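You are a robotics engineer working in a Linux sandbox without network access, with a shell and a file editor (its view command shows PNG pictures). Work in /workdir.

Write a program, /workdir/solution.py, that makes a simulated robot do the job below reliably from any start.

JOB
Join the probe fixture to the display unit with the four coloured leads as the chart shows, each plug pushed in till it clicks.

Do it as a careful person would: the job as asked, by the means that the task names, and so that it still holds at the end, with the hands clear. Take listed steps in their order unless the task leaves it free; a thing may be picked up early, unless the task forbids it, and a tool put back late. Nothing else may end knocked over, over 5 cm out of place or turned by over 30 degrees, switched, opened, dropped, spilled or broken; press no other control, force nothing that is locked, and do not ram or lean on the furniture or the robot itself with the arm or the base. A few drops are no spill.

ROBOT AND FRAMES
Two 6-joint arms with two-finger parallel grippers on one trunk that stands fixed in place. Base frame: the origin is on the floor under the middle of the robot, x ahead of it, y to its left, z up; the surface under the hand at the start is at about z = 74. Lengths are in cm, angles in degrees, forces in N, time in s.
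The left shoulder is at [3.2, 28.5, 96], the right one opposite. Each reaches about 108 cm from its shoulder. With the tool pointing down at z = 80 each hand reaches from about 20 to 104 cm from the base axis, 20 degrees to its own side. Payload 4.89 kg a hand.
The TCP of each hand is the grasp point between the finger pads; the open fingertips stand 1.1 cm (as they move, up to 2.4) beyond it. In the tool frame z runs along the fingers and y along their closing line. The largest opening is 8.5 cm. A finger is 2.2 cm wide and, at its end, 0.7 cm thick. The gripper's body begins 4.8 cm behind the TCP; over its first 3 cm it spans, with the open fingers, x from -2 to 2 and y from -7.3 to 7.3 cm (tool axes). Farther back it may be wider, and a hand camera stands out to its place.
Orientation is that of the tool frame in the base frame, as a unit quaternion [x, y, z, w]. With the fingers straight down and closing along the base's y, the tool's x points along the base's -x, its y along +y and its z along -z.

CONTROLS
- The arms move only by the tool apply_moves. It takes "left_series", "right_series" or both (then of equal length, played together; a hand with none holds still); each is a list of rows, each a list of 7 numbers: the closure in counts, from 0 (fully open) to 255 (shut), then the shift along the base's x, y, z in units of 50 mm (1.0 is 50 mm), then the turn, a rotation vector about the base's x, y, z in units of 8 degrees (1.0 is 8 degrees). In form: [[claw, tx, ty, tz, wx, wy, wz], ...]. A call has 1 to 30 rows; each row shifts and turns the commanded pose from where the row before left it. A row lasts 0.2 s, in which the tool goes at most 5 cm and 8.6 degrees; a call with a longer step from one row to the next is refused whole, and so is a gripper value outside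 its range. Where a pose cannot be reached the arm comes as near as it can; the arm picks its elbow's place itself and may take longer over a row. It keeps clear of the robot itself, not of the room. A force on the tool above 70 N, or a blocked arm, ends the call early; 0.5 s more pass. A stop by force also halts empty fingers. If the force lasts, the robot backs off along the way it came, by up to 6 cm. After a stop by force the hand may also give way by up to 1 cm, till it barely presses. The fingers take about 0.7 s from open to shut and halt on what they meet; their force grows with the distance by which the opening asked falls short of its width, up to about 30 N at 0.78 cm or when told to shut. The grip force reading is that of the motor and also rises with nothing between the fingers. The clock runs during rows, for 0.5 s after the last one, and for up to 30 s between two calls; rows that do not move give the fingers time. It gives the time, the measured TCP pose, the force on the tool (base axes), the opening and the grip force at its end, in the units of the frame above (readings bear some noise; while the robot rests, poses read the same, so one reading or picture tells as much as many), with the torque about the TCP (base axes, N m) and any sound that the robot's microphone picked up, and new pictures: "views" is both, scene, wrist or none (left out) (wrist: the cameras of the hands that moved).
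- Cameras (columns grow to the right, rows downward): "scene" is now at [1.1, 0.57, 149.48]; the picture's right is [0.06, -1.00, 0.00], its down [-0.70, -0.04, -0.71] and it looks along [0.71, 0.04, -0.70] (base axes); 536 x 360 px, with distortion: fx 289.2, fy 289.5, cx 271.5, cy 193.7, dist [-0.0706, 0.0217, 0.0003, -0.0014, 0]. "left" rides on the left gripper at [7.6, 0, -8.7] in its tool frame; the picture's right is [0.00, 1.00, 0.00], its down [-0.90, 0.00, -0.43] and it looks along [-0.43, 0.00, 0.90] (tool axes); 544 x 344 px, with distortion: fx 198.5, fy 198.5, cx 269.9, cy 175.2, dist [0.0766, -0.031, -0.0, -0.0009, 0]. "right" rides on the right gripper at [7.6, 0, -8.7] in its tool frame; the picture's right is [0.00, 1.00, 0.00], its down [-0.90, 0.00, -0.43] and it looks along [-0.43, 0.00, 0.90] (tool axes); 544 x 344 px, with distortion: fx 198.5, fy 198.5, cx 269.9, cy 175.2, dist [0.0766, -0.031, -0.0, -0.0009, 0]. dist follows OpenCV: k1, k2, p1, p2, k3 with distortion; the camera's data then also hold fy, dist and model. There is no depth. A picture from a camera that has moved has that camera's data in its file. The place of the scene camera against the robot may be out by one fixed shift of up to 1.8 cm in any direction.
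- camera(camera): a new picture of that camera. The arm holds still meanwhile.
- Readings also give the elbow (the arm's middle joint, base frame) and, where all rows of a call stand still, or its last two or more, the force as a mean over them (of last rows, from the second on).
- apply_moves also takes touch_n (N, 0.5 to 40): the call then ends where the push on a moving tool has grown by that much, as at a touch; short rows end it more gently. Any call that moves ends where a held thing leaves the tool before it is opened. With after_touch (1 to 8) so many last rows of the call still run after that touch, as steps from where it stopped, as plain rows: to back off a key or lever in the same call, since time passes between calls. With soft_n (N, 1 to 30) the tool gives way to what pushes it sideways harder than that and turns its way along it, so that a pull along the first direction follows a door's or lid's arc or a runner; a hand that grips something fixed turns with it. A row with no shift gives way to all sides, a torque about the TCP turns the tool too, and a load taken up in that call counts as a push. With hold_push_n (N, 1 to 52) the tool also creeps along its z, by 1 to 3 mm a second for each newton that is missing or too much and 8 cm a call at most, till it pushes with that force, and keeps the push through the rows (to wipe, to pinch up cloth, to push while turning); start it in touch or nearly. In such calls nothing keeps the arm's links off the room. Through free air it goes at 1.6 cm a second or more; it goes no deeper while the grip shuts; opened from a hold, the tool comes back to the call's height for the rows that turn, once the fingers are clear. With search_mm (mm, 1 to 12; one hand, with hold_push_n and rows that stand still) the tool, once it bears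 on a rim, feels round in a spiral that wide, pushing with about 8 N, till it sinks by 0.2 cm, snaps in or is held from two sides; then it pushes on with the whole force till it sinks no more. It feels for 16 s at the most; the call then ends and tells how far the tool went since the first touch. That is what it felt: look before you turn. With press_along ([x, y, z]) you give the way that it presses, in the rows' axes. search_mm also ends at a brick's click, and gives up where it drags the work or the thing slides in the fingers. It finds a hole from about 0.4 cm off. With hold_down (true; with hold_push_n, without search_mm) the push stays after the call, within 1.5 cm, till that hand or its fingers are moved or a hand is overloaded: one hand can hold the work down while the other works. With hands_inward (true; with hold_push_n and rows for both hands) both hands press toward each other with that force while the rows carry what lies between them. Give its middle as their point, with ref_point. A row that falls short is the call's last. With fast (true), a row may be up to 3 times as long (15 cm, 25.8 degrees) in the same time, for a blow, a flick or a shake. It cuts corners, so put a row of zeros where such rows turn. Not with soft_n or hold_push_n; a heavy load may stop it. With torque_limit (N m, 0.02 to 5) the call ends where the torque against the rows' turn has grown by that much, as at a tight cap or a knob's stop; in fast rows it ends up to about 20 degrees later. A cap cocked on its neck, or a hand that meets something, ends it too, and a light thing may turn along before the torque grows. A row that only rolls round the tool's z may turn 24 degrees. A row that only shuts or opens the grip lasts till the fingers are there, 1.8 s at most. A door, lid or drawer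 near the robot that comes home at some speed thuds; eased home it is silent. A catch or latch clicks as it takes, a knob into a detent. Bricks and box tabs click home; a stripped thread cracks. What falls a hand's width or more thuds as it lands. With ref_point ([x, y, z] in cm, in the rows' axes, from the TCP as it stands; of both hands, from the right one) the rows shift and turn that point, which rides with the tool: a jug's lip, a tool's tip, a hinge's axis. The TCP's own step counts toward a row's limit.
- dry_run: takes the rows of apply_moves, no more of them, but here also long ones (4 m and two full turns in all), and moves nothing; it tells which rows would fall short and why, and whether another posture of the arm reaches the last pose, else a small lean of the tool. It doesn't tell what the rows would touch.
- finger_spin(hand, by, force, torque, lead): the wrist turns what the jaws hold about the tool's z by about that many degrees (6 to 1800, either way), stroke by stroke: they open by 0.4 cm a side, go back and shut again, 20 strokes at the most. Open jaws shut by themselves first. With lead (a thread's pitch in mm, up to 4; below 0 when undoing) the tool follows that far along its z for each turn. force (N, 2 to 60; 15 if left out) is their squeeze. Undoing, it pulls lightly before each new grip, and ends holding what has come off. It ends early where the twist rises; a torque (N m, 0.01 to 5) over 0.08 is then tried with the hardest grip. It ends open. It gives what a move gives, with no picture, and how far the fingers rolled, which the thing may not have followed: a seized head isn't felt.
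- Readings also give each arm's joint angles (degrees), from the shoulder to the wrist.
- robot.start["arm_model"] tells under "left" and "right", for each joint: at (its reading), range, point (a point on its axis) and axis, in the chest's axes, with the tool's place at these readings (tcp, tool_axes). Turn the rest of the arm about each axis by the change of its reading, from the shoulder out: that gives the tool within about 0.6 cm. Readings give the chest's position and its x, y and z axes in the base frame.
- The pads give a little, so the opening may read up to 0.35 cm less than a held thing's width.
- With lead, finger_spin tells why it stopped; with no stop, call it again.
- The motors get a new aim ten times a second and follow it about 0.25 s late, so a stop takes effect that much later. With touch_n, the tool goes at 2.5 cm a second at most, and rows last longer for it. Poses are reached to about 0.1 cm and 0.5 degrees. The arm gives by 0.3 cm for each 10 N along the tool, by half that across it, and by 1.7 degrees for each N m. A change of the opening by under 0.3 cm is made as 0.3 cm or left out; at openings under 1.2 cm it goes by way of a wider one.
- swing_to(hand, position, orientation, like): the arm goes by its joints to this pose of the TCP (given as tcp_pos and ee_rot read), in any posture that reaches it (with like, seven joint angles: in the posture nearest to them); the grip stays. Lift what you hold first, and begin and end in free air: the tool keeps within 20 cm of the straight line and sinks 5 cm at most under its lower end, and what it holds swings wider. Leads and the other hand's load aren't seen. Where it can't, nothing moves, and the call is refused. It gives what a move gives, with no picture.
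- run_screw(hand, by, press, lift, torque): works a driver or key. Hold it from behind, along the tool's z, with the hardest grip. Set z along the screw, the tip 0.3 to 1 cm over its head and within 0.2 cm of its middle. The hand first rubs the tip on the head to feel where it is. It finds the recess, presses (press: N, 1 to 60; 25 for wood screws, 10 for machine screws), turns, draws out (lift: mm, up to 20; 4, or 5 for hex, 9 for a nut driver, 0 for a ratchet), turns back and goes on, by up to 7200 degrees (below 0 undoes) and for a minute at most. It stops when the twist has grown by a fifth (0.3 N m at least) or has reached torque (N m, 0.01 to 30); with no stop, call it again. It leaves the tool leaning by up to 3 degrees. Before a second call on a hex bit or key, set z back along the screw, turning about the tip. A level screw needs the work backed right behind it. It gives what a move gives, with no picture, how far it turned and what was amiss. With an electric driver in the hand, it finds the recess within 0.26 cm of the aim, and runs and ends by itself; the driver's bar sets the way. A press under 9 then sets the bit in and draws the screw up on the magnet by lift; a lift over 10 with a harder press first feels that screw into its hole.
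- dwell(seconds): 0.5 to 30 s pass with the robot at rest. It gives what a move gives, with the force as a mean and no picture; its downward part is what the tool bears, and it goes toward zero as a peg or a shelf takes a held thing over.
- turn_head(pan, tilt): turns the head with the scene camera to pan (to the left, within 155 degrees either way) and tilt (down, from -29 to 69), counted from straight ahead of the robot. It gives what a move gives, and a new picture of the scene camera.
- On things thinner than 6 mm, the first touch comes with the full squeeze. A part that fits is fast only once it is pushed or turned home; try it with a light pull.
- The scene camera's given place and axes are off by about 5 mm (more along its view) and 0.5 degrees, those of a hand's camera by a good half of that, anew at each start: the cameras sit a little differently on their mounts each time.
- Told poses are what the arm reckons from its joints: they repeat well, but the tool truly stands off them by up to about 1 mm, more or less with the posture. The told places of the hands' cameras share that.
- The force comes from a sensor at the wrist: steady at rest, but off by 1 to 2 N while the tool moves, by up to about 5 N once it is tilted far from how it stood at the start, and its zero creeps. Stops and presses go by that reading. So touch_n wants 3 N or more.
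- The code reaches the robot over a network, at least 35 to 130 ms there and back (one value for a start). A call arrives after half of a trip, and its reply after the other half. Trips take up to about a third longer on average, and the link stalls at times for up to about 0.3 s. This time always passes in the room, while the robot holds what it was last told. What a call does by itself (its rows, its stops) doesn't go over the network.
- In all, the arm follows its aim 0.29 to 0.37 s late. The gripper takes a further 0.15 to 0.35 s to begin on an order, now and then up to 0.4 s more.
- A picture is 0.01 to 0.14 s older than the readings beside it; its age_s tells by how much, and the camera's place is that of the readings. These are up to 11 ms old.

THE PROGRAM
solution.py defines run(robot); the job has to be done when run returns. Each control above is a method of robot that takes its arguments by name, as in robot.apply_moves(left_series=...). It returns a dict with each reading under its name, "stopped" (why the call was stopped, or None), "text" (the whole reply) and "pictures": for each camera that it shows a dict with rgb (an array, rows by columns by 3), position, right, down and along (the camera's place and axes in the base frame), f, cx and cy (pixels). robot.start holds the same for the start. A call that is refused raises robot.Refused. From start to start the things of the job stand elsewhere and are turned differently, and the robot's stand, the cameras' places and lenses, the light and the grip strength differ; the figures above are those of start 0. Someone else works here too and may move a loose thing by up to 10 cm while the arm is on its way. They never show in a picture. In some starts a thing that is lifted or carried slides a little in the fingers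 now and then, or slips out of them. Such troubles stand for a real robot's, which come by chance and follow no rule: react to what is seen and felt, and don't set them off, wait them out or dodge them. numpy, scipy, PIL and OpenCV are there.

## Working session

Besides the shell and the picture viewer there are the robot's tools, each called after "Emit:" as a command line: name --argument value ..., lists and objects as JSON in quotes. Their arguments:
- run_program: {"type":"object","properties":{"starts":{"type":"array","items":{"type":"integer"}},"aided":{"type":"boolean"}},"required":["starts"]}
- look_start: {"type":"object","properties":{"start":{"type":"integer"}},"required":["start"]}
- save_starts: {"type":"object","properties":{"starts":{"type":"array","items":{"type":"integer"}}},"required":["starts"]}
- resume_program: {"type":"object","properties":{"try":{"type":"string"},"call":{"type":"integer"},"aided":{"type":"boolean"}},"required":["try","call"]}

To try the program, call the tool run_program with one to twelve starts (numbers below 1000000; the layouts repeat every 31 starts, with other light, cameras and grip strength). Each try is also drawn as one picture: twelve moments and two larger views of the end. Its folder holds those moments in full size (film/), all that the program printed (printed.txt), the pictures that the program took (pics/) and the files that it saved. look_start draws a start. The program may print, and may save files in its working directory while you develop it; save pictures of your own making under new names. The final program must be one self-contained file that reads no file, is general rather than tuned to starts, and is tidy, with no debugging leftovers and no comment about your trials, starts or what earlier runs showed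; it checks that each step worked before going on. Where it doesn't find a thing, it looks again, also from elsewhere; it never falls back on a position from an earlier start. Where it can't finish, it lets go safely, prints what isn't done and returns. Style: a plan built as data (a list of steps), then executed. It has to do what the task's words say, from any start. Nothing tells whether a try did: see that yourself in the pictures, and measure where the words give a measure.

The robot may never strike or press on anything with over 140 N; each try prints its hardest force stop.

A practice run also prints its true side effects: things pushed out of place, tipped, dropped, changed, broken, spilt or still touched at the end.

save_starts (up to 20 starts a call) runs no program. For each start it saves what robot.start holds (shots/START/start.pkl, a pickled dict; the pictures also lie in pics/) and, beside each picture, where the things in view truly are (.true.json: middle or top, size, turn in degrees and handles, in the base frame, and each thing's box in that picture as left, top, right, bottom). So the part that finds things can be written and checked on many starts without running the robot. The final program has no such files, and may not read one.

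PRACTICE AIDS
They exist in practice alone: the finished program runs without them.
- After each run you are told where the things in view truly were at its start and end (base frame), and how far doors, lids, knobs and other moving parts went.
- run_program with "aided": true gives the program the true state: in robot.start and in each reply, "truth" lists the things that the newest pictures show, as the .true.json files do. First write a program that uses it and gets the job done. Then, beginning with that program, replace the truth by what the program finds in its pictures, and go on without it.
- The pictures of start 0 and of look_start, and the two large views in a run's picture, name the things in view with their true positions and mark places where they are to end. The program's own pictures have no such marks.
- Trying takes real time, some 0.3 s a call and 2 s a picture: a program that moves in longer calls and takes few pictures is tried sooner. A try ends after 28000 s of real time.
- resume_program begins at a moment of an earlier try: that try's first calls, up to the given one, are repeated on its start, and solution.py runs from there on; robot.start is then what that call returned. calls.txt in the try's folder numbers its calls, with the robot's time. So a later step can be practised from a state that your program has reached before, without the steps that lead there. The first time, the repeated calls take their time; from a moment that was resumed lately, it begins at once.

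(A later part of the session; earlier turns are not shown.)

```bash
cd /workdir && cat dev/p1_geom.py dev/p2_units.py
```

```text
"""Joins the probe fixture to the display unit with four leads, as the wiring chart shows.

Lengths are in cm, angles in degrees, forces in N; places are in the robot's base frame.
"""
import itertools
from collections import Counter, namedtuple
from contextlib import contextmanager

import cv2
import numpy as np
from scipy.optimize import least_squares, linear_sum_assignment
from scipy.spatial.transform import Rotation

HANDS = ("left", "right")
SIDE = {"left": 1.0, "right": -1.0}
COLOURS = ("red", "yellow", "blue", "green")
UP = np.array([0.0, 0.0, 1.0])
BENCH_Z = 74.0

# Both units: a front panel with a row of sockets.
PANEL_WIDTH, PANEL_HEIGHT = 19.0, 6.7
SOCKET_PITCH, SOCKET_HEIGHT = 4.6, 4.0
SOCKET_OFFSETS = SOCKET_PITCH * np.array([1.5, 0.5, -0.5, -1.5])

# A plug: pin, coloured barrel, black strain relief, cord.
BARREL_HALF, BARREL_RADIUS = 1.5, 0.75
PIN_LENGTH, RELIEF_LENGTH = 1.25, 1.2
CORD_RADIUS, CORD_LENGTH = 0.25, 54.0


class Trouble(Exception):
    """A step did not work."""


# ---------------------------------------------------------------- geometry

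def level(heading):
    """Level unit vector(s) with this heading."""
    a = np.radians(heading)
    return np.stack([np.cos(a), np.sin(a), np.zeros_like(a)], -1)


def heading_of(v):
    return float(np.degrees(np.arctan2(v[1], v[0])))


def wrap(angle):
    return (angle + 180.0) % 360.0 - 180.0


def lattice(*axes):
    """All combinations of the given values, one to a row."""
    return np.stack(np.meshgrid(*axes, indexing="ij"), -1).reshape(-1, len(axes)).astype(float)


def place(local, origin, heading):
    """Base-frame places of points given as (ahead, left, up) from origin(s) with heading(s)."""
    local, origin = np.asarray(local, float), np.asarray(origin, float)
    heading = np.asarray(heading, float)
    axes = np.stack([level(heading), level(heading + 90), np.broadcast_to(UP, heading.shape + (3,))], -2)
    return local @ axes + (origin[..., None, :] if local.ndim > 1 else origin)


def tool_axes(heading, lean, roll=0.0):
    """Tool frame with the fingers down, their tips leaning towards the heading, the camera behind."""
    down = np.diag([-1.0, 1.0, -1.0])
    return Rotation.from_euler("ZXY", [heading, roll, -lean], degrees=True).as_matrix() @ down


class View:
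    """One picture with its camera's place and lens."""

    def __init__(self, picture):
        self.rgb = np.asarray(picture["rgb"])[..., :3].astype(np.float32)
        self.position = np.array(picture["position"], float)
        told = np.array([picture["right"], picture["down"], picture["along"]], float).T
        self.axes = Rotation.from_matrix(told).as_matrix()
        self.lens = np.array([[picture["f"], 0, picture["cx"]],
                              [0, picture.get("fy", picture["f"]), picture["cy"]], [0, 0, 1.0]])
        self.dist = np.array(picture.get("dist", np.zeros(5)), float)

    def shifted(self, mount):
        """This view with a shift and a turn (camera axes) of the camera on its mount."""
        other = object.__new__(View)
        other.__dict__.update(self.__dict__)
        other.position = self.position + self.axes @ mount[:3]
        other.axes = self.axes @ Rotation.from_rotvec(mount[3:], degrees=True).as_matrix()
        return other

    def project(self, points):
        """Pixels of base-frame points; far outside the picture for points out of view."""
        q = (np.asarray(points, float) - self.position) @ self.axes
        depth = np.maximum(q[..., 2], 1e-3)
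        x, y = q[..., 0] / depth, q[..., 1] / depth
        r2 = x * x + y * y
        k1, k2, p1, p2, k3 = self.dist
        gain = 1 + r2 * (k1 + r2 * (k2 + r2 * k3))
        u = (x * gain + 2 * p1 * x * y + p2 * (r2 + 2 * x * x)) * self.lens[0, 0] + self.lens[0, 2]
        v = (y * gain + p1 * (r2 + 2 * y * y) + 2 * p2 * x * y) * self.lens[1, 1] + self.lens[1, 2]
        return np.where((r2 < 2.8)[..., None], np.stack([u, v], -1), -1e3)

    def rays(self, pixels):
        pixels = np.asarray(pixels, float)
        flat = cv2.undistortPoints(pixels.reshape(-1, 1, 2), self.lens, self.dist).reshape(-1, 2)
        return (np.c_[flat, np.ones(len(flat))] @ self.axes.T).reshape(pixels.shape[:-1] + (3,))

    def on_plane(self, pixels, point, normal=UP):
        """Where the pixels' rays meet a plane."""
        rays = self.rays(pixels)
        return self.position + rays * (((point - self.position) @ normal) / (rays @ normal))[..., None]

    def sample(self, image, points, outside=0.0):
        """Values of a picture-sized image at base-frame points."""
        pixels = self.project(points).astype(np.float32)
        flat = pixels.reshape(-1, 2)
        padded = np.zeros((-(-len(flat) // 1024) * 1024, 2), np.float32)
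        padded[:len(flat)] = flat
        values = cv2.remap(image, padded.reshape(-1, 1024, 2), None, cv2.INTER_LINEAR,
                           borderMode=cv2.BORDER_CONSTANT, borderValue=(outside,) * 4)
        return values.reshape((-1,) + image.shape[2:])[:len(flat)].reshape(pixels.shape[:-1] + image.shape[2:])


def smooth(image, sigma):
    return cv2.GaussianBlur(image, (0, 0), sigma)


def ramp(x, low, high):
    return np.clip((x - low) / (high - low), 0, 1).astype(np.float32)


# ---------------------------------------------------------------- colours

# Each lead's colour against the bench top, as logarithms of red/green and of blue/green.
CHROMA = {"red": (0.87, 0.0), "yellow": (0.14, -1.0), "blue": (-0.4, 0.63), "green": (-0.62, -0.35)}


def bench_colour(view):
    """The bench top's colour in this picture: the commonest of the light, slightly warm colours."""
    spots = lattice(np.arange(45, 100, 0.7), np.arange(-55, 65, 0.7), [BENCH_Z])
    seen = view.sample(smooth(view.rgb, 1.0), spots, -1e3)
    seen = seen[seen.min(1) > 0]
    if len(seen) < 100:
        seen = view.rgb.reshape(-1, 3)
    seen = seen[seen.sum(1) >= 0.65 * np.percentile(seen.sum(1), 85)]
    warmth = (seen[:, 1] + 8) / (seen[:, 2] + 8)
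    return np.median(seen[warmth >= np.percentile(warmth, 40)], 0)


def tones(view, blur=0.0):
    """Logarithm of each pixel's colour against the bench top's."""
    rgb = smooth(view.rgb, blur) if blur else view.rgb
    return np.log((rgb + 6) / (bench_colour(view) + 6)).astype(np.float32)


def colour_share(tone, colour):
    """How much of this lead colour each pixel shows, about 1 on a plug."""
    a, b = CHROMA[colour]
    red, blue = tone[..., 0] - tone[..., 1], tone[..., 2] - tone[..., 1]
    along, across = (a * red + b * blue) / (a * a + b * b), np.abs(a * blue - b * red) / (a * a + b * b)
    return np.maximum(along, 0) * ramp(across - 0.3 * along, 0.25, 0.05) * ramp(tone.max(-1), -1.7, -1.3)


def bare_bench(tone):
    """How much each pixel looks like the bare bench top, lit or in shadow."""
    tone = smooth(tone, 1.0)
    tint = np.hypot(tone[..., 0] - tone[..., 1], tone[..., 2] - tone[..., 1])
    return ramp(tint, 0.12, 0.07) * ramp(tone[..., 1], -1.0, -0.7)


# ---------------------------------------------------------------- the units and the chart

CHART_TILT = 27.0
CHART_ROWS = 3.6 + 5.35 * np.arange(4)
# Outlines as boxes: (ahead from, to), half width, (up from, to).
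OUTLINES = {
    "fixture": [((0, 20), 9.5, (-9, PANEL_HEIGHT)), ((2, 19), 8.5, (-9, 14.7))],
    "display": [((0, 13), 9.5, (-9, PANEL_HEIGHT)), ((3.8, 13), 9.5, (-9, 18.5))],
    "chart": [((0.51 * up - 0.5, 19.3), 21.0, (-9, up + 4.5)) for up in np.arange(0, 23, 4.5)],
    "seated plug": [((-4.5, 0), BARREL_RADIUS, (-BARREL_RADIUS, BARREL_RADIUS))],
}


class Thing:
    """A unit, the chart or a seated plug: origin at the foot of its front's middle, heading into it."""

    def __init__(self, name, origin, heading):
        self.name, self.origin, self.heading = name, np.array(origin, float), float(heading)

    def point(self, local):
        return place(local, self.origin, self.heading)

    def local(self, points):
        return (np.asarray(points) - self.origin) @ np.array([level(self.heading), level(self.heading + 90), UP]).T

    def sockets(self):
        return self.point([[0, offset, SOCKET_HEIGHT] for offset in SOCKET_OFFSETS])

    def offset_from(self, other):
        """How far its front stands from that of another sighting of it."""
        return np.linalg.norm(self.sockets() - other.sockets(), axis=1).mean()

    def distance(self, points):
        """From the points to the thing's outline; below 0 inside it."""
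        local = self.local(points)
        nearest = np.full(local.shape[:-1], np.inf)
        for ahead, half_width, up in OUTLINES[self.name]:
            outside = np.maximum([ahead[0], -half_width, up[0]] - local, local - [ahead[1], half_width, up[1]])
            nearest = np.minimum(nearest, np.linalg.norm(np.maximum(outside, 0), axis=-1) + np.minimum(outside.max(-1), 0))
        return nearest


def on_chart(left, up):
    """Points of the leaning chart's face, as (ahead, left, up) from its foot."""
    grid = lattice(left, up)
    tilt = np.radians(CHART_TILT)
    return np.c_[grid[:, 1] * np.sin(tilt), grid[:, 0], grid[:, 1] * np.cos(tilt)]


def locate(view, name, near=None):
    """A thing's rough place: where its pattern of marked and unmarked spots best fits the picture."""
    tone = tones(view, 0.8)
    dark, blue = ramp(-tone[..., 1], 0.35, 0.8), ramp(tone[..., 2] - tone[..., 0], 0.2, 0.4)
    across = np.linspace(-8, 8, 7)
    if name == "fixture":
        mark, inside = dark * blue, np.r_[lattice([0], across, [0.8, 2.2]), lattice([1, 3.5], across, [PANEL_HEIGHT])]
        borders = [lattice([-1.3], across, [0]), lattice([0], [-11.3, 11.3], [1, 3, 5]),
                   lattice([7], across, [PANEL_HEIGHT])]
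    elif name == "display":
        mark, inside = dark * (1 - blue ** 2), lattice([4], np.linspace(-7.7, 7.7, 5), [9.7, 13.0, 16.6])
        borders = [lattice([2], across, [PANEL_HEIGHT]), lattice([5.5], across, [18.5]),
                   lattice([4], [-10, 10], [10, 13, 16]), lattice([0], across, [1.5])]
    else:
        mark = np.minimum(1.3 * sum(colour_share(tone, colour) for colour in COLOURS), 1)
        inside = on_chart([-8.4, -7.5, -6.5, 0, 6.5, 7.5, 8.4], CHART_ROWS)
        borders = [on_chart([-7.5, 7.5], np.r_[CHART_ROWS - 1.7, CHART_ROWS + 1.7]), on_chart([-10, 10], CHART_ROWS)]
    if near:
        poses = [*near.origin[:2], near.heading] + lattice(np.arange(-5, 5.1), np.arange(-5, 5.1), np.arange(-15, 16, 5))
    else:
        poses = lattice(np.arange(58, 112, 1.2), np.arange(-65, 65, 1.2), np.arange(-48, 49, 12))
    for spread in (1.5, 0.4, 0.0):
        origins = np.c_[poses[:, :2], np.full(len(poses), BENCH_Z)]
        score = view.sample(mark, place(inside, origins, poses[:, 2])).mean(1)
        for border in borders:
            score -= view.sample(mark, place(border, origins, poses[:, 2]), 1.0).mean(1) * 1.5 / len(borders)
        best = poses[np.argmax(score)]
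        steps = np.linspace(-spread, spread, 9)
        poses = best + lattice(steps, steps, 8 * steps)
    note("locate", name, best, score.max())
    return Thing(name, [best[0], best[1], BENCH_Z], best[2]) if score.max() > 0.4 else None


def panel_grid(thing, left, up):
    """Base-frame points of a unit's front, laid out like a picture of it."""
    return thing.point(lattice([0], left, up)).reshape(len(left), len(up), 3).transpose(1, 0, 2)


def holes_in(view, unit, left, right, reach):
    """Round dark spots on the row of sockets between two offsets, as (contrast, place on the unit's front)."""
    step = 0.08
    grid = panel_grid(unit, np.arange(left + reach + 1, right - reach - 1, -step),
                      SOCKET_HEIGHT + np.arange(reach + 1, -reach - 1, -step))
    grey = view.sample(view.rgb.mean(-1), grid)
    light = np.log(smooth(grey, 0.1 / step) + 10)
    turns = np.radians(np.arange(0, 360, 30))
    ring = np.min([np.roll(light, np.round(0.68 / step * np.array([np.sin(a), np.cos(a)])).astype(int), (0, 1))
                   for a in turns], 0)
    depth = smooth(ring - light, 0.08 / step)
    peaks = np.argwhere((depth == cv2.dilate(depth, np.ones((11, 11)))) & (depth > 0.08))
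    cells = np.indices(grey.shape).transpose(1, 2, 0)
    holes = []
    for peak in peaks[np.argsort(-depth[tuple(peaks.T)])[:14]]:
        centre = peak
        for _ in range(4):
            radius = np.linalg.norm(cells - centre, axis=-1) * step
            rim = np.median(grey[(radius > 0.6) & (radius < 0.72)])
            core = np.median(grey[radius < 0.25])
            weight = (ramp((rim - grey) / max(rim - core, 1.0), 0.3, 0.7) + 1e-9) * (radius < 0.65)
            centre = np.tensordot(weight, cells, 2) / weight.sum()
        holes.append((depth[tuple(peak)], np.tensordot(weight, grid, 2) / weight.sum()))
    return holes


def find_sockets(view, unit, reach):
    """Pixels of the unit's four socket holes, sought within `reach` of their places, or None."""
    holes = sorted(holes_in(view, unit, SOCKET_OFFSETS[0], SOCKET_OFFSETS[-1], reach), key=lambda hole: -unit.local(hole[1])[1])
    rows = []
    for four in itertools.combinations(holes, 4):
        contrasts, places = zip(*four)
        gaps = np.diff(unit.local(places)[:, 1:], axis=0)
        uneven = np.abs(gaps[0] - 2 * gaps[1] + gaps[2]).max()
        if uneven < 0.4 and np.abs(gaps + [SOCKET_PITCH, 0]).max() < 1.1 and np.ptp(gaps, axis=0).max() < 0.9:
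            rows.append((min(contrasts), places))
    return view.project(max(rows, key=lambda row: row[0])[1]) if rows else None


def fit_unit(unit, sightings):
    """The unit's place and the camera's error on its mount, from (view, hole pixels) pairs."""
    def errors(x):
        sockets = Thing(unit.name, x[:3], x[3]).sockets()
        seen = [(view.shifted(x[4:]).project(sockets) - holes).ravel() / 0.3 for view, holes in sightings]
        return np.r_[np.concatenate(seen), (x[2] - BENCH_Z) / 0.06, x[4:7] / 0.3, x[7:] / 0.35]

    fit = least_squares(errors, np.r_[unit.origin, unit.heading, np.zeros(6)], loss="soft_l1", f_scale=2.0)
    misfit = 0.3 * np.abs(fit.fun[:8 * len(sightings)]).reshape(-1, 8).max(1)
    return Thing(unit.name, fit.x[:3], fit.x[3]), fit.x[4:], misfit
```

```bash
cd /workdir && cat dev/p3_motion.py dev/p5_chart.py dev/p7_plan.py
```

```text
# ---------------------------------------------------------------- moving the hands

HOLD = 2.14     # from the TCP to where a held plug's axis crosses the pads
LEAN = 20.0     # of the tool while it holds a plug
CAMERA_PLACE, CAMERA_TILT = np.array([7.6, 0.0, -8.7]), 25.5


class Pose(namedtuple("Pose", "point heading lean roll", defaults=(LEAN, 0.0))):
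    """A hand's pose: its hold point between the fingertips, and the angles of tool_axes."""

    @property
    def axes(self):
        return tool_axes(self.heading, self.lean, self.roll)

    @property
    def tcp(self):
        return self.point - HOLD * self.axes[:, 2]

    def moved(self, ahead=0.0, left=0.0, up=0.0):
        return self._replace(point=place([ahead, left, up], self.point, self.heading))

    def withdrawn(self, distance):
        return self._replace(point=self.point - distance * self.axes[:, 2])

    def at_height(self, z):
        return self._replace(point=np.r_[self.point[:2], z])

    def blend(self, other, share):
        return Pose(*(a + (b - a) * share for a, b in zip(self, other)))


def looking_at(target, heading, lean, distance):
    """The pose whose hand camera has the target in the middle of its picture."""
    axes = tool_axes(heading, lean)
    camera = target - distance * tool_axes(heading, lean + CAMERA_TILT)[:, 2]
    return Pose(camera + axes @ ([0, 0, HOLD] - CAMERA_PLACE), heading, lean)


def closure_for(opening):
    return int(np.clip(round(255 - 30 * opening), 0, 255))


class Hands:
    """Both arms with their cameras: moves them from pose to pose and keeps the latest readings."""

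    def __init__(self, robot):
        self.robot, self.reading = robot, robot.start
        self.closure = {hand: closure_for(self.opening(hand)) for hand in HANDS}
        self.mount = {hand: np.zeros(6) for hand in HANDS}
        self.aim = {}
        for hand in HANDS:
            self.aim[hand] = self.pose(hand)

    def opening(self, hand):
        return self.reading[hand + "_opening"]

    def force(self, hand):
        return np.array(self.reading[hand + "_wrist_force"], float)

    def pose(self, hand):
        axes = Rotation.from_quat(self.reading[hand + "_ee_rot"]).as_matrix()
        heading, roll, lean = Rotation.from_matrix(axes @ np.diag([-1.0, 1.0, -1.0])).as_euler("ZXY", degrees=True)
        if hand in self.aim:
            heading = self.aim[hand].heading + wrap(heading - self.aim[hand].heading)
        return Pose(np.array(self.reading[hand + "_tcp_pos"], float) + HOLD * axes[:, 2], heading, -lean, roll)

    def row(self, hand, start, end):
        turn = Rotation.from_matrix(end.axes @ start.axes.T).as_rotvec(degrees=True)
        return [self.closure[hand], *((end.tcp - start.tcp) / 5).tolist(), *(turn / 8).tolist()]

    def series(self, routes, stride, rest=0, swing=7.0):
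        """Rows that take each hand through its poses, the hands keeping pace leg by leg."""
        rows, now = {hand: [] for hand in routes}, dict(self.aim)
        for leg in range(max(map(len, routes.values()))):
            ends = {hand: route[min(leg, len(route) - 1)] for hand, route in routes.items()}
            count = 1
            for hand, end in ends.items():
                turn = np.linalg.norm(np.subtract(end[1:], now[hand][1:]))
                count = max(count, int(np.ceil(max(np.linalg.norm(end.point - now[hand].point) / stride, turn / swing))))
            for hand, end in ends.items():
                poses = [now[hand].blend(end, k / count) for k in range(count + 1)]
                rows[hand] += [self.row(hand, a, b) for a, b in zip(poses, poses[1:])]
                now[hand] = end
        return {hand: rows[hand] + [self.row(hand, now[hand], now[hand])] * rest for hand in routes}

    def play(self, routes, stride=4.0, rest=0, **options):
        """Moves along the routes; returns why the move was stopped, or None."""
        rows = self.series(routes, stride, rest)
        stopped = None
        for first in range(0, len(next(iter(rows.values()))), 30):
            self.reading = self.robot.apply_moves(
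                **{hand + "_series": series[first:first + 30] for hand, series in rows.items()}, **options)
            stopped = self.reading["stopped"]
            if stopped:
                break
        for hand, route in routes.items():
            self.aim[hand] = route[-1]
            if stopped or "out of reach" in self.reading["text"]:
                self.aim[hand] = self.pose(hand)
        return stopped

    def reaches(self, hand, *poses):
        """Whether the arm can follow this route from where it is."""
        reply = self.robot.dry_run(**{hand + "_series": self.series({hand: poses}, 30.0, swing=45.0)[hand]})
        if "fall short" in reply["text"]: note("   dry", reply["text"][:300])
        return "fall short" not in reply["text"]

    def heard(self, sound):
        return any(line.startswith("heard") and sound in line for line in self.reading["text"].splitlines())

    def move(self, hand, *poses, stride=4.0):
        self.move_together({hand: poses}, stride)

    def move_together(self, routes, stride=4.0):
        """Moves through free air and checks that the hands arrived."""
        for _ in range(3):
            stopped = self.play(routes, stride)
            if stopped and "left the tool" not in stopped:
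                raise Trouble("a move was stopped: " + stopped)
            routes = {hand: route[-1:] for hand, route in routes.items()}
            astray = [hand for hand, (end,) in routes.items()
                      if np.linalg.norm(self.pose(hand).point - end.point) > 0.25
                      or np.abs(np.subtract(self.pose(hand)[1:], end[1:])).max() > 1.5]
            if not astray:
                return
            for hand in astray:
                self.aim[hand] = self.pose(hand)
        raise Trouble(f"the {astray[0]} hand did not reach its pose")

    def trim(self, hand):
        """Takes out the little by which the hand stands off its aim."""
        goal, self.aim[hand] = self.aim[hand], self.pose(hand)
        note("trim before", Thing("", goal.point, goal.heading).local(self.pose(hand).point), np.subtract(self.pose(hand)[1:], goal[1:]))
        self.play({hand: [goal]})
        note("trim after ", Thing("", goal.point, goal.heading).local(self.pose(hand).point), np.subtract(self.pose(hand)[1:], goal[1:]))

    def grip(self, hand, opening):
        self.closure[hand] = closure_for(opening)
        self.play({hand: [self.aim[hand]]})

    def relax(self, hand):
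        """Takes back whatever push the hand still exerts."""
        if np.linalg.norm(self.pose(hand).point - self.aim[hand].point) > 0.2:
            self.play({hand: [self.aim[hand]._replace(point=self.pose(hand).point)]}, stride=0.5)

    def look(self, camera, corrected=True):
        view = View(self.robot.camera(camera=camera)["pictures"][camera])
        return view.shifted(self.mount[camera]) if corrected and camera in self.mount else view


def hand_outline(opening):
    """Points on the outside of a hand, its camera and its wrist, in tool axes from the hold point."""
    half = opening / 2
    tip = 2.43 - HOLD - 0.018 * opening ** 2
    sections = np.array([(0, 1.1, half + 0.75), (0.7, 1.1, half + 1.35), (3.9, 1.1, half + 1.4), (4.4, 1.5, half + 3.2),
                         (9.4, 2.0, 6.5 + 0.2 * half), (11.0, 2.0, 6.0 + 0.3 * half), (12.5, 3.8, 4.0), (22, 4.0, 4.0),
                         (23, 6.0, 6.0), (30, 6.0, 6.0)])
    heights = np.union1d(sections[:, 0], np.arange(0, 30, 1.5))
    widths = [np.interp(heights, sections[:, 0], sections[:, k]) for k in (1, 2)]
    rim = [(x, y) for x in (-1, 0, 1) for y in (-1, -0.5, 0, 0.5, 1) if abs(x) == 1 or abs(y) == 1]
    body = [np.c_[x * widths[0], y * widths[1], tip - heights] for x, y in rim]
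    return np.concatenate(body + [lattice([-5.6, 6.5, 10.0], [-1.9, 1.9], [-10.8, -14.4])])


def clearance(poses, opening, things):
    """The least distance from a hand in any of these poses to any of the things."""
    outline = hand_outline(opening)
    points = np.concatenate([pose.point + outline @ pose.axes.T for pose in poses])
    return min(thing.distance(points).min() for thing in things)


# ---------------------------------------------------------------- reading the chart

def lettering(grey, light_on_dark):
    """A label's lettering, cut to its extent and brought to a fixed size, or None if there is none."""
    grey = smooth(grey if light_on_dark else -grey, 1.0)
    ground = np.median(np.r_[grey[0], grey[-1], grey[:, 0], grey[:, -1]])
    contrast = np.percentile(grey, 99) - ground
    if contrast < 12:
        return None
    ink = ramp(grey - ground, 0.1 * contrast, contrast)
    count, parts, stats, _ = cv2.connectedComponentsWithStats((ink > 0.4).astype(np.uint8))
    letters = [k for k in range(1, count) if 0.3 < stats[k, cv2.CC_STAT_HEIGHT] / len(grey) < 0.98
               and stats[k, cv2.CC_STAT_AREA] > 0.15 * stats[1:, cv2.CC_STAT_AREA].max()]
    if not letters:
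        return None
    x, y, width, height = cv2.boundingRect(np.isin(parts, letters).astype(np.uint8))
    shape = smooth(cv2.resize(ink[y:y + height, x:x + width], (48, 24), interpolation=cv2.INTER_AREA), 1.2)
    shape -= shape.mean()
    return shape / np.linalg.norm(shape)


def socket_labels(view, unit):
    """The lettering over each of a unit's sockets, from left to right."""
    half = 2.2 if unit.name == "fixture" else 1.2
    grids = [panel_grid(unit, offset + np.arange(half, -half, -0.04), SOCKET_HEIGHT + np.arange(2.75, 0.98, -0.04))
             for offset in SOCKET_OFFSETS]
    return [lettering(view.sample(view.rgb.mean(-1), grid), unit.name == "fixture") for grid in grids]


def chart_rows(view, chart):
    """For each lead colour, the lettering at the left and at the right end of its line on the chart."""
    tone, step, rows = tones(view), 0.08, {}
    left, up = np.arange(12, -12, -step), np.arange(23, 0, -step)
    face = chart.point(on_chart(left, up)).reshape(len(left), len(up), 3)
    for colour in COLOURS:
        line = view.sample(colour_share(tone, colour), face) > 0.4
        count, parts, stats, _ = cv2.connectedComponentsWithStats(line.astype(np.uint8))
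        if count < 2:
            return None
        cells = np.argwhere(parts == 1 + np.argmax(stats[1:, cv2.CC_STAT_AREA]))
        first, last = cells[:, 0].min(), cells[:, 0].max()
        if (last - first) * step < 15:
            return None
        ends = [(left[first], up[int(np.median(cells[cells[:, 0] < first + 30, 1]))], 9.4, 0.5),
                (left[last], up[int(np.median(cells[cells[:, 0] > last - 30, 1]))], -2.5, -7.5)]
        rows[colour] = []
        for edge, middle, start, stop in ends:
            across, down = edge + np.arange(start, stop, -step), middle + np.arange(1.6, -1.6, -step)
            box = chart.point(on_chart(across, down)).reshape(len(across), len(down), 3).transpose(1, 0, 2)
            rows[colour].append(lettering(view.sample(view.rgb.mean(-1), box), False))
    return rows


def match_labels(wanted, labels):
    """For each wanted lettering the number of the label that looks like it, or None if that is unclear."""
    if any(shape is None for shape in [*wanted, *labels]):
        return None
    likeness = np.array([[np.sum(a * b) for b in labels] for a in wanted])
    orders = sorted(itertools.permutations(range(len(labels))), key=lambda order: -likeness[range(len(order)), order].sum())
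    best, second = (likeness[range(len(order)), order] for order in orders[:2])
    note("labels", orders[0], best, best.sum() - second.sum())
    return orders[0] if best.min() > 0.45 and best.sum() - second.sum() > 0.1 else None


# ---------------------------------------------------------------- the plan

Step = namedtuple("Step", "action arguments")
ROUNDS, TIME_LIMIT = 14, 2400.0


def step(action, *arguments):
    return Step(action, arguments)


def preparation(job):
    """Steps that find out what is not known yet."""
    plan = [step(Job.find_things)]
    plan += [step(Job.measure_unit, hand) for hand in HANDS if UNIT_OF[hand] not in job.sightings]
    if len(job.wiring) < len(HANDS) * len(COLOURS):
        plan.append(step(Job.read_chart))
    if job.tries:
        plan += [step(Job.check_plugs, hand) for hand in HANDS]
    return plan + [step(Job.survey)]


def wiring(job):
    """Steps that join the unfinished leads and check every plug."""
    return [step(Job.join, colour) for colour in job.lead_order()] + [step(Job.check_plugs, hand) for hand in HANDS]


def execute(job, plan):
    """Carries out the steps in turn, up to the first that fails; returns whether all of them worked."""
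    for action, arguments in plan:
        try:
            action(job, *arguments)
        except (Trouble, job.robot.Refused) as trouble:
            note("TROUBLE", action.__name__, *arguments, trouble)
            print(f"{' '.join([action.__name__, *arguments])}: {trouble}")
            return False
    return True


def run(robot):
    job = Job(robot)
    for _ in range(ROUNDS):
        worked = execute(job, preparation(job)) and execute(job, wiring(job))
        if not execute(job, [step(Job.stand_clear)]):
            execute(job, [step(Job.stand_clear)])
        undone = [f"{colour} plug of the {UNIT_OF[hand]}" for colour in COLOURS for hand in job.open_ends(colour)]
        if worked and not undone or job.hands.reading["t"] > TIME_LIMIT:
            break
    print("Not plugged in: " + ", ".join(undone) if undone else "All four leads are plugged in as the chart shows.")
```

```bash
cd /workdir && cat dev/p4_plugs.py
```

```text
# ---------------------------------------------------------------- finding plugs and cords

class Plug(namedtuple("Plug", "colour centre heading pitch roll", defaults=(0.0, 0.0))):
    """A plug: its barrel's centre, the way its pin points, and the roll of the hand that holds it."""

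    @property
    def axes(self):
        """Columns: towards the pin, to the left, up."""
        return Rotation.from_euler("ZXY", [self.heading, self.roll, -self.pitch], degrees=True).as_matrix()

    def point(self, ahead):
        return self.centre + np.multiply.outer(ahead, self.axes[:, 0])


def in_sight(view, points, things):
    """Whether the bench at these points is neither under nor behind any of the things."""
    shares = np.linspace(0, 0.6, 40)
    lines = points[..., None, :] + shares[:, None] * (view.position - points)[..., None, :]
    return np.min([thing.distance(lines).min(-1) for thing in things], 0) > 0.2


def bench_margin(view, tone, points):
    """How far inside the outline of the bench top in view the points lie."""
    xs, ys, step = np.arange(30, 112, 0.5), np.arange(-70, 80, 0.5), 0.5
    top = view.sample(bare_bench(tone), lattice(xs, ys, [BENCH_Z])).reshape(len(xs), len(ys)) > 0.5
    top = cv2.morphologyEx(top.astype(np.uint8), cv2.MORPH_OPEN, np.ones((5, 5)))
    count, parts, stats, _ = cv2.connectedComponentsWithStats(cv2.dilate(top, np.ones((7, 7))))
    if count < 2:
        return np.full(len(points), -np.inf)
    hull = cv2.convexHull(np.argwhere(top * (parts == 1 + np.argmax(stats[1:, cv2.CC_STAT_AREA]))).astype(np.int32))
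    cells = (points[:, :2] - [xs[0], ys[0]]) / step
    return step * np.array([cv2.pointPolygonTest(hull, cell.tolist(), True) for cell in cells])


def spot_plugs(view, colour, things):
    """Plugs of one colour that lie on the bench, as (score, plug), the likeliest first."""
    tone = tones(view)
    share = ramp(colour_share(tone, colour), 0.15, 0.65)
    black = ramp(-tone.max(-1), 0.45, 1.0)
    step, height = 0.2, BENCH_Z + BARREL_RADIUS
    xs, ys = np.arange(30, 112, step), np.arange(-70, 80, step)
    grid = lattice(xs, ys, [height]).reshape(len(xs), len(ys), 3)
    thick = smooth(view.sample(share, grid), 0.55 / step)
    bare = smooth(view.sample(bare_bench(tone), grid), 3.0 / step)
    peaks = np.argwhere((thick == cv2.dilate(thick, np.ones((11, 11)))) & (thick > 0.45) & (bare > 0.25))
    peaks = peaks[np.argsort(-thick[tuple(peaks.T)])[:60]]
    centres = grid[tuple(peaks.T)]
    centres = centres[bench_margin(view, tone, centres) > 0.5]
    terms = [(share, 1.0, lattice([-1.1, -0.4, 0.4, 1.1], [-0.42, 0, 0.42], [0])),
             (share, -0.5, lattice([-0.8, 0, 0.8], [-1.35, 1.35], [0])),
             (share, -0.4, lattice([2.3, 2.8], [-0.3, 0, 0.3], [0])),
             (share, -0.2, lattice([-2.3], [-0.4, 0, 0.4], [0])),
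             (black, 0.35, lattice([-2.0, -2.3], [0], [0])),
             (share, 0.15, lattice([-3.2, -3.8], [0], [0]))]
    found = []
    for centre in centres[in_sight(view, centres, things)][:12]:
        poses = [*centre[:2], 0] + lattice(np.arange(-1, 1.1, 0.25), np.arange(-1, 1.1, 0.25), np.arange(-180, 180, 10))
        for spread in (0.25, 0.0):
            origins = np.c_[poses[:, :2], np.full(len(poses), height)]
            score = sum(weight * view.sample(image, place(spots, origins, poses[:, 2])).mean(1)
                        for image, weight, spots in terms)
            best = poses[np.argmax(score)]
            steps = np.linspace(-spread, spread, 7)
            poses = best + lattice(steps, steps, 36 * steps)
        found.append((float(score.max()), Plug(colour, np.array([best[0], best[1], height]), wrap(best[2]))))
    return apart(sorted(found, key=lambda item: -item[0]))


def apart(scored):
    """Of (score, plug) pairs, best first, those that are not a second sighting of an earlier one."""
    kept = []
    for score, plug in scored:
        if all(np.linalg.norm(plug.centre - other.centre) > 2.5 for _, other in kept):
            kept.append((score, plug))
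    return kept


def outline_distance(view, plug, rings, pixels):
    """Pixels' distance outside the picture of a round part, given as (place on the axis, radius) pairs."""
    turns = np.linspace(0, 2 * np.pi, 48, endpoint=False)
    circle = np.c_[np.cos(turns), np.sin(turns)]
    rim = view.project(np.concatenate([plug.point(ahead) + radius * circle @ plug.axes[:, 1:].T for ahead, radius in rings]))
    hull = cv2.convexHull(rim.astype(np.float32), returnPoints=False).ravel()
    edges = np.roll(rim[hull], -1, 0) - rim[hull]
    normals = edges[:, ::-1] * [1, -1] / np.maximum(np.linalg.norm(edges, axis=1), 1e-9)[:, None]
    return (pixels @ normals.T - (rim[hull] * normals).sum(1)).max(1)


BARREL = [(-BARREL_HALF, 0.65), (0.1 - BARREL_HALF, BARREL_RADIUS), (BARREL_HALF - 0.1, BARREL_RADIUS), (BARREL_HALF, 0.65)]
RELIEF = [(-BARREL_HALF, 0.42), (-BARREL_HALF - RELIEF_LENGTH, 0.3)]
CORD_START = [(-BARREL_HALF - RELIEF_LENGTH, 0.36), (-BARREL_HALF - RELIEF_LENGTH - 2, 0.7)]


def fit_plug(view, guess, doubts):
    """Fits the barrel's outline to a close picture; returns the plug and the share of misfit.

    The doubts say how far the guess may be off: ahead, left, up, in heading and in pitch.
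    """
    share = colour_share(tones(view), guess.colour)
    everywhere = lattice(np.arange(share.shape[1]), np.arange(share.shape[0]))

    def varied(x):
        return Plug(guess.colour, guess.centre + guess.axes @ x[:3], guess.heading + x[3], guess.pitch + x[4])

    x = np.zeros(6)
    scale = np.r_[doubts, 0.3]
    for margin, blur in ((9, 2.0), (4, 0.0)):
        plug = varied(x)
        pixels = everywhere[np.abs(everywhere - view.project(plug.centre)).max(1) < 60]
        inside = outline_distance(view, plug, BARREL, pixels)
        pixels = pixels[(inside < margin) & (outline_distance(view, plug, CORD_START, pixels) > 1)]
        if len(pixels) < 50:
            return guess, 1.0
        rows, columns = pixels[:, 1].astype(int), pixels[:, 0].astype(int)
        full = max(np.percentile(share[rows, columns], 88), 0.45)
        seen = ramp(share / full, 0.1, 0.75)
        seen = (smooth(seen, blur) if blur else seen)[rows, columns]
        softness = 0.55 * np.hypot(0.7, blur)
        from_behind = (view.position - plug.point(-BARREL_HALF)) @ plug.axes[:, 0] < 0

        def errors(y):
            trial = varied(y)
            cover = 0.5 - 0.5 * np.tanh((outline_distance(view, trial, BARREL, pixels) - y[5]) / (2 * softness))
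            if from_behind:
                cover *= 0.5 + 0.5 * np.tanh((outline_distance(view, trial, RELIEF, pixels) + y[5]) / (2 * softness))
            return np.r_[(cover - seen) / 0.3, y / scale]

        fit = least_squares(errors, x, x_scale=scale, loss="soft_l1", diff_step=None, max_nfev=30)
        x = fit.x
    wrong = np.abs(0.3 * fit.fun[:len(pixels)]) > 0.5
    note("   fit", guess.colour, x, wrong.sum() / max(seen.sum(), 1.0), full)
    return varied(x), wrong.sum() / max(seen.sum(), 1.0)


def vividness(view, colour):
    """How bright and pure a lead's colour is at each pixel, which tells it from dark things of the same hue."""
    a, b = CHROMA[colour]
    tint = np.exp([a, 0, b]) - np.exp([a, 0, b]).mean()
    return np.maximum((view.rgb / bench_colour(view)) @ (tint / np.linalg.norm(tint)), 0).astype(np.float32)


def fit_plug_ends(view, guess, doubts):
    """Fits a held or seated plug to its barrel's front edge and the start of its cord; None if they are not seen.

    The doubts say how far the guess may be off: ahead, left, up and in pitch.
    """
    back = -BARREL_HALF - RELIEF_LENGTH
    marks = np.array([[BARREL_HALF, 0, BARREL_RADIUS], [back, 0, CORD_RADIUS]])
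    step, cells = 0.05, np.arange(-62, 63)
    around = lattice(step * cells, step * cells, [0]).reshape(len(cells), len(cells), 3)
    likely = np.exp(-0.5 * ((around[..., 0] / 2.0) ** 2 + (around[..., 1] / (doubts[1] + 0.3)) ** 2))
    likely[(np.abs(around) > 2.4).any(-1)] = 0
    image, seen = vividness(view, guess.colour), []
    for mark in marks:
        patch = guess.centre + (mark + around) @ guess.axes.T
        vivid = view.sample(image, patch)
        fall = -np.gradient(cv2.GaussianBlur(vivid, (0, 0), sigmaX=0.2 / step, sigmaY=0.12 / step), axis=0)
        row, column = np.unravel_index(np.argmax(fall * likely), fall.shape)
        if fall[row, column] / step < 0.08:
            return None
        across = vivid[row - 12:row - 4].mean(0) * (np.abs(cells - cells[column]) * step < 1.1)
        weight = ramp(across / across.max(), 0.4, 0.7)
        column = weight @ np.arange(len(cells)) / weight.sum()
        row += np.argmax(fall[row - 4:row + 5, round(column)]) - 4
        seen.append(view.project(weight @ patch[row] / weight.sum()))

    def varied(x):
        return guess._replace(centre=guess.centre + guess.axes @ x[:3], pitch=guess.pitch + x[3])

    def errors(x):
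        plug = varied(x)
        return np.r_[(view.project(plug.centre + marks @ plug.axes.T) - seen).ravel() / [0.7, 0.7, 2.0, 0.7], x / doubts]

    fit = least_squares(errors, np.zeros(4))
    note("   ends", guess.colour, fit.x, fit.cost)
    return varied(fit.x) if fit.cost < 25 else None


def socket_marks(view, unit, colours):
    """Where each socket is seen to be by its open hole, and by a plug of its colour in it; NaN where unseen."""
    holes, plugs = np.full((2, len(colours), 3), np.nan)
    for k, (offset, socket, colour) in enumerate(zip(SOCKET_OFFSETS, unit.sockets(), colours)):
        near = [hole for _, hole in holes_in(view, unit, offset, offset, 1.4) if np.abs(unit.local(hole) - unit.local(socket)).max() < 1.5]
        if near:
            holes[k] = view.on_plane(view.project(near[0]), socket)
        if plug := fit_plug_ends(view, Plug(colour, socket - BARREL_HALF * level(unit.heading), unit.heading), (1.0, 0.8, 0.02, 3)):
            plugs[k] = plug.point(BARREL_HALF)
    return holes, plugs


def fit_to_marks(unit, marks):
    """The unit shifted and turned onto the marks of its sockets."""
    seen = ~np.isnan(marks[:, 0])

    def moved(x):
        return Thing(unit.name, unit.origin + [x[0], x[1], 0], unit.heading + x[2])

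    def errors(x):
        return np.r_[(moved(x).sockets() - marks)[seen, :2].ravel() / 0.12, x / [1, 1, 3]]

    return moved(least_squares(errors, np.zeros(3), loss="soft_l1").x)


def follow_unit(view, unit, colours, filled):
    """Seeks a unit near its known place by its sockets, of which some should be filled.

    Returns how many sockets were recognised, the unit, and the marks of the holes and of the plugs.
    """
    results = []
    for shift in sorted(lattice([-1.6, 0, 1.6], [-1.6, 0, 1.6], [0]), key=np.linalg.norm):
        found = Thing(unit.name, unit.point(shift), unit.heading)
        for _ in range(3):
            holes, plugs = socket_marks(view, found, colours)
            marks = np.where((filled | np.isnan(holes[:, 0]))[:, None] & ~np.isnan(plugs), plugs, holes)
            guess, found = found, fit_to_marks(found, marks)
            if found.offset_from(guess) < 0.3:
                break
        count = (np.linalg.norm(np.array([holes, plugs]) - found.sockets(), axis=2) < 0.45).any(0).sum()
        note("unit", unit.name, "holes", found.local(holes)[:, 0], "plugs", found.local(plugs)[:, 0], "side", found.local(marks)[:, 1] - SOCKET_OFFSETS, count, found.offset_from(unit))
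        results.append((count, found, holes, plugs))
        if count == len(colours):
            break
    return max(results, key=lambda result: result[0])


def open_bench(views, colour, points):
    """How surely the bench at these points is bare but for this colour's own lead."""
    maps = [np.maximum(bare_bench(tones(view)), cv2.dilate(ramp(colour_share(tones(view), colour), 0.1, 0.3), np.ones((5, 5))))
            for view in views]
    return np.max([view.sample(image, points) for view, image in zip(views, maps)], 0)


def cords_beside(view, plug, margin):
    """Other leads within a margin of where the fingers close on the plug: {colour: place}."""
    along, across = np.arange(-1.7 - margin, 1.1, 0.15), np.arange(0.9, 1.55 + margin, 0.1)
    spots = place(lattice(along, np.r_[-across, across], [-0.3]), plug.centre, plug.heading)
    covered = {colour: view.sample(colour_share(tones(view), colour), spots) > 0.5 for colour in COLOURS if colour != plug.colour}
    note("   beside", {colour: int(cover.sum()) for colour, cover in covered.items() if cover.any()})
    return {colour: spots[cover].mean(0) for colour, cover in covered.items() if cover.sum() > 8}


def cord_stretches(view, colour, plug, reach):
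    """Places and headings where a cord lies clear on the bench within reach of a plug, the nearest first."""
    tone = tones(view)
    share, bare = ramp(colour_share(tone, colour), 0.15, 0.6), bare_bench(tone)
    steps = np.arange(-reach, reach, 0.2)
    spots = np.r_[plug.centre[:2], BENCH_Z + CORD_RADIUS] + lattice(steps, steps, [0])
    spots = spots[view.sample(share, spots) > 0.8]
    spots = spots[np.linalg.norm(spots[:, None] - plug.point(np.array([-1.6, 0, 2.5])), axis=2).min(1) > 3.1]
    if not len(spots):
        return []
    headings = np.arange(-90, 90, 10.0)
    origins, headings = np.repeat(spots, len(headings), 0), np.tile(headings, len(spots))
    score = (view.sample(share, place(lattice([-1.5, -0.7, 0.7, 1.5], [0], [0]), origins, headings)).min(1)
             * view.sample(bare, place(lattice([-1.2, 0, 1.2], [-2.0, -1.4, -0.8, 0.8, 1.4, 2.0], [0]), origins, headings)).mean(1) ** 2)
    good = np.flatnonzero(score > 0.6)
    good = good[np.argsort(np.linalg.norm(origins[good] - plug.centre, axis=1) - 10 * score[good])]
    return list(zip(origins[good], headings[good]))
```

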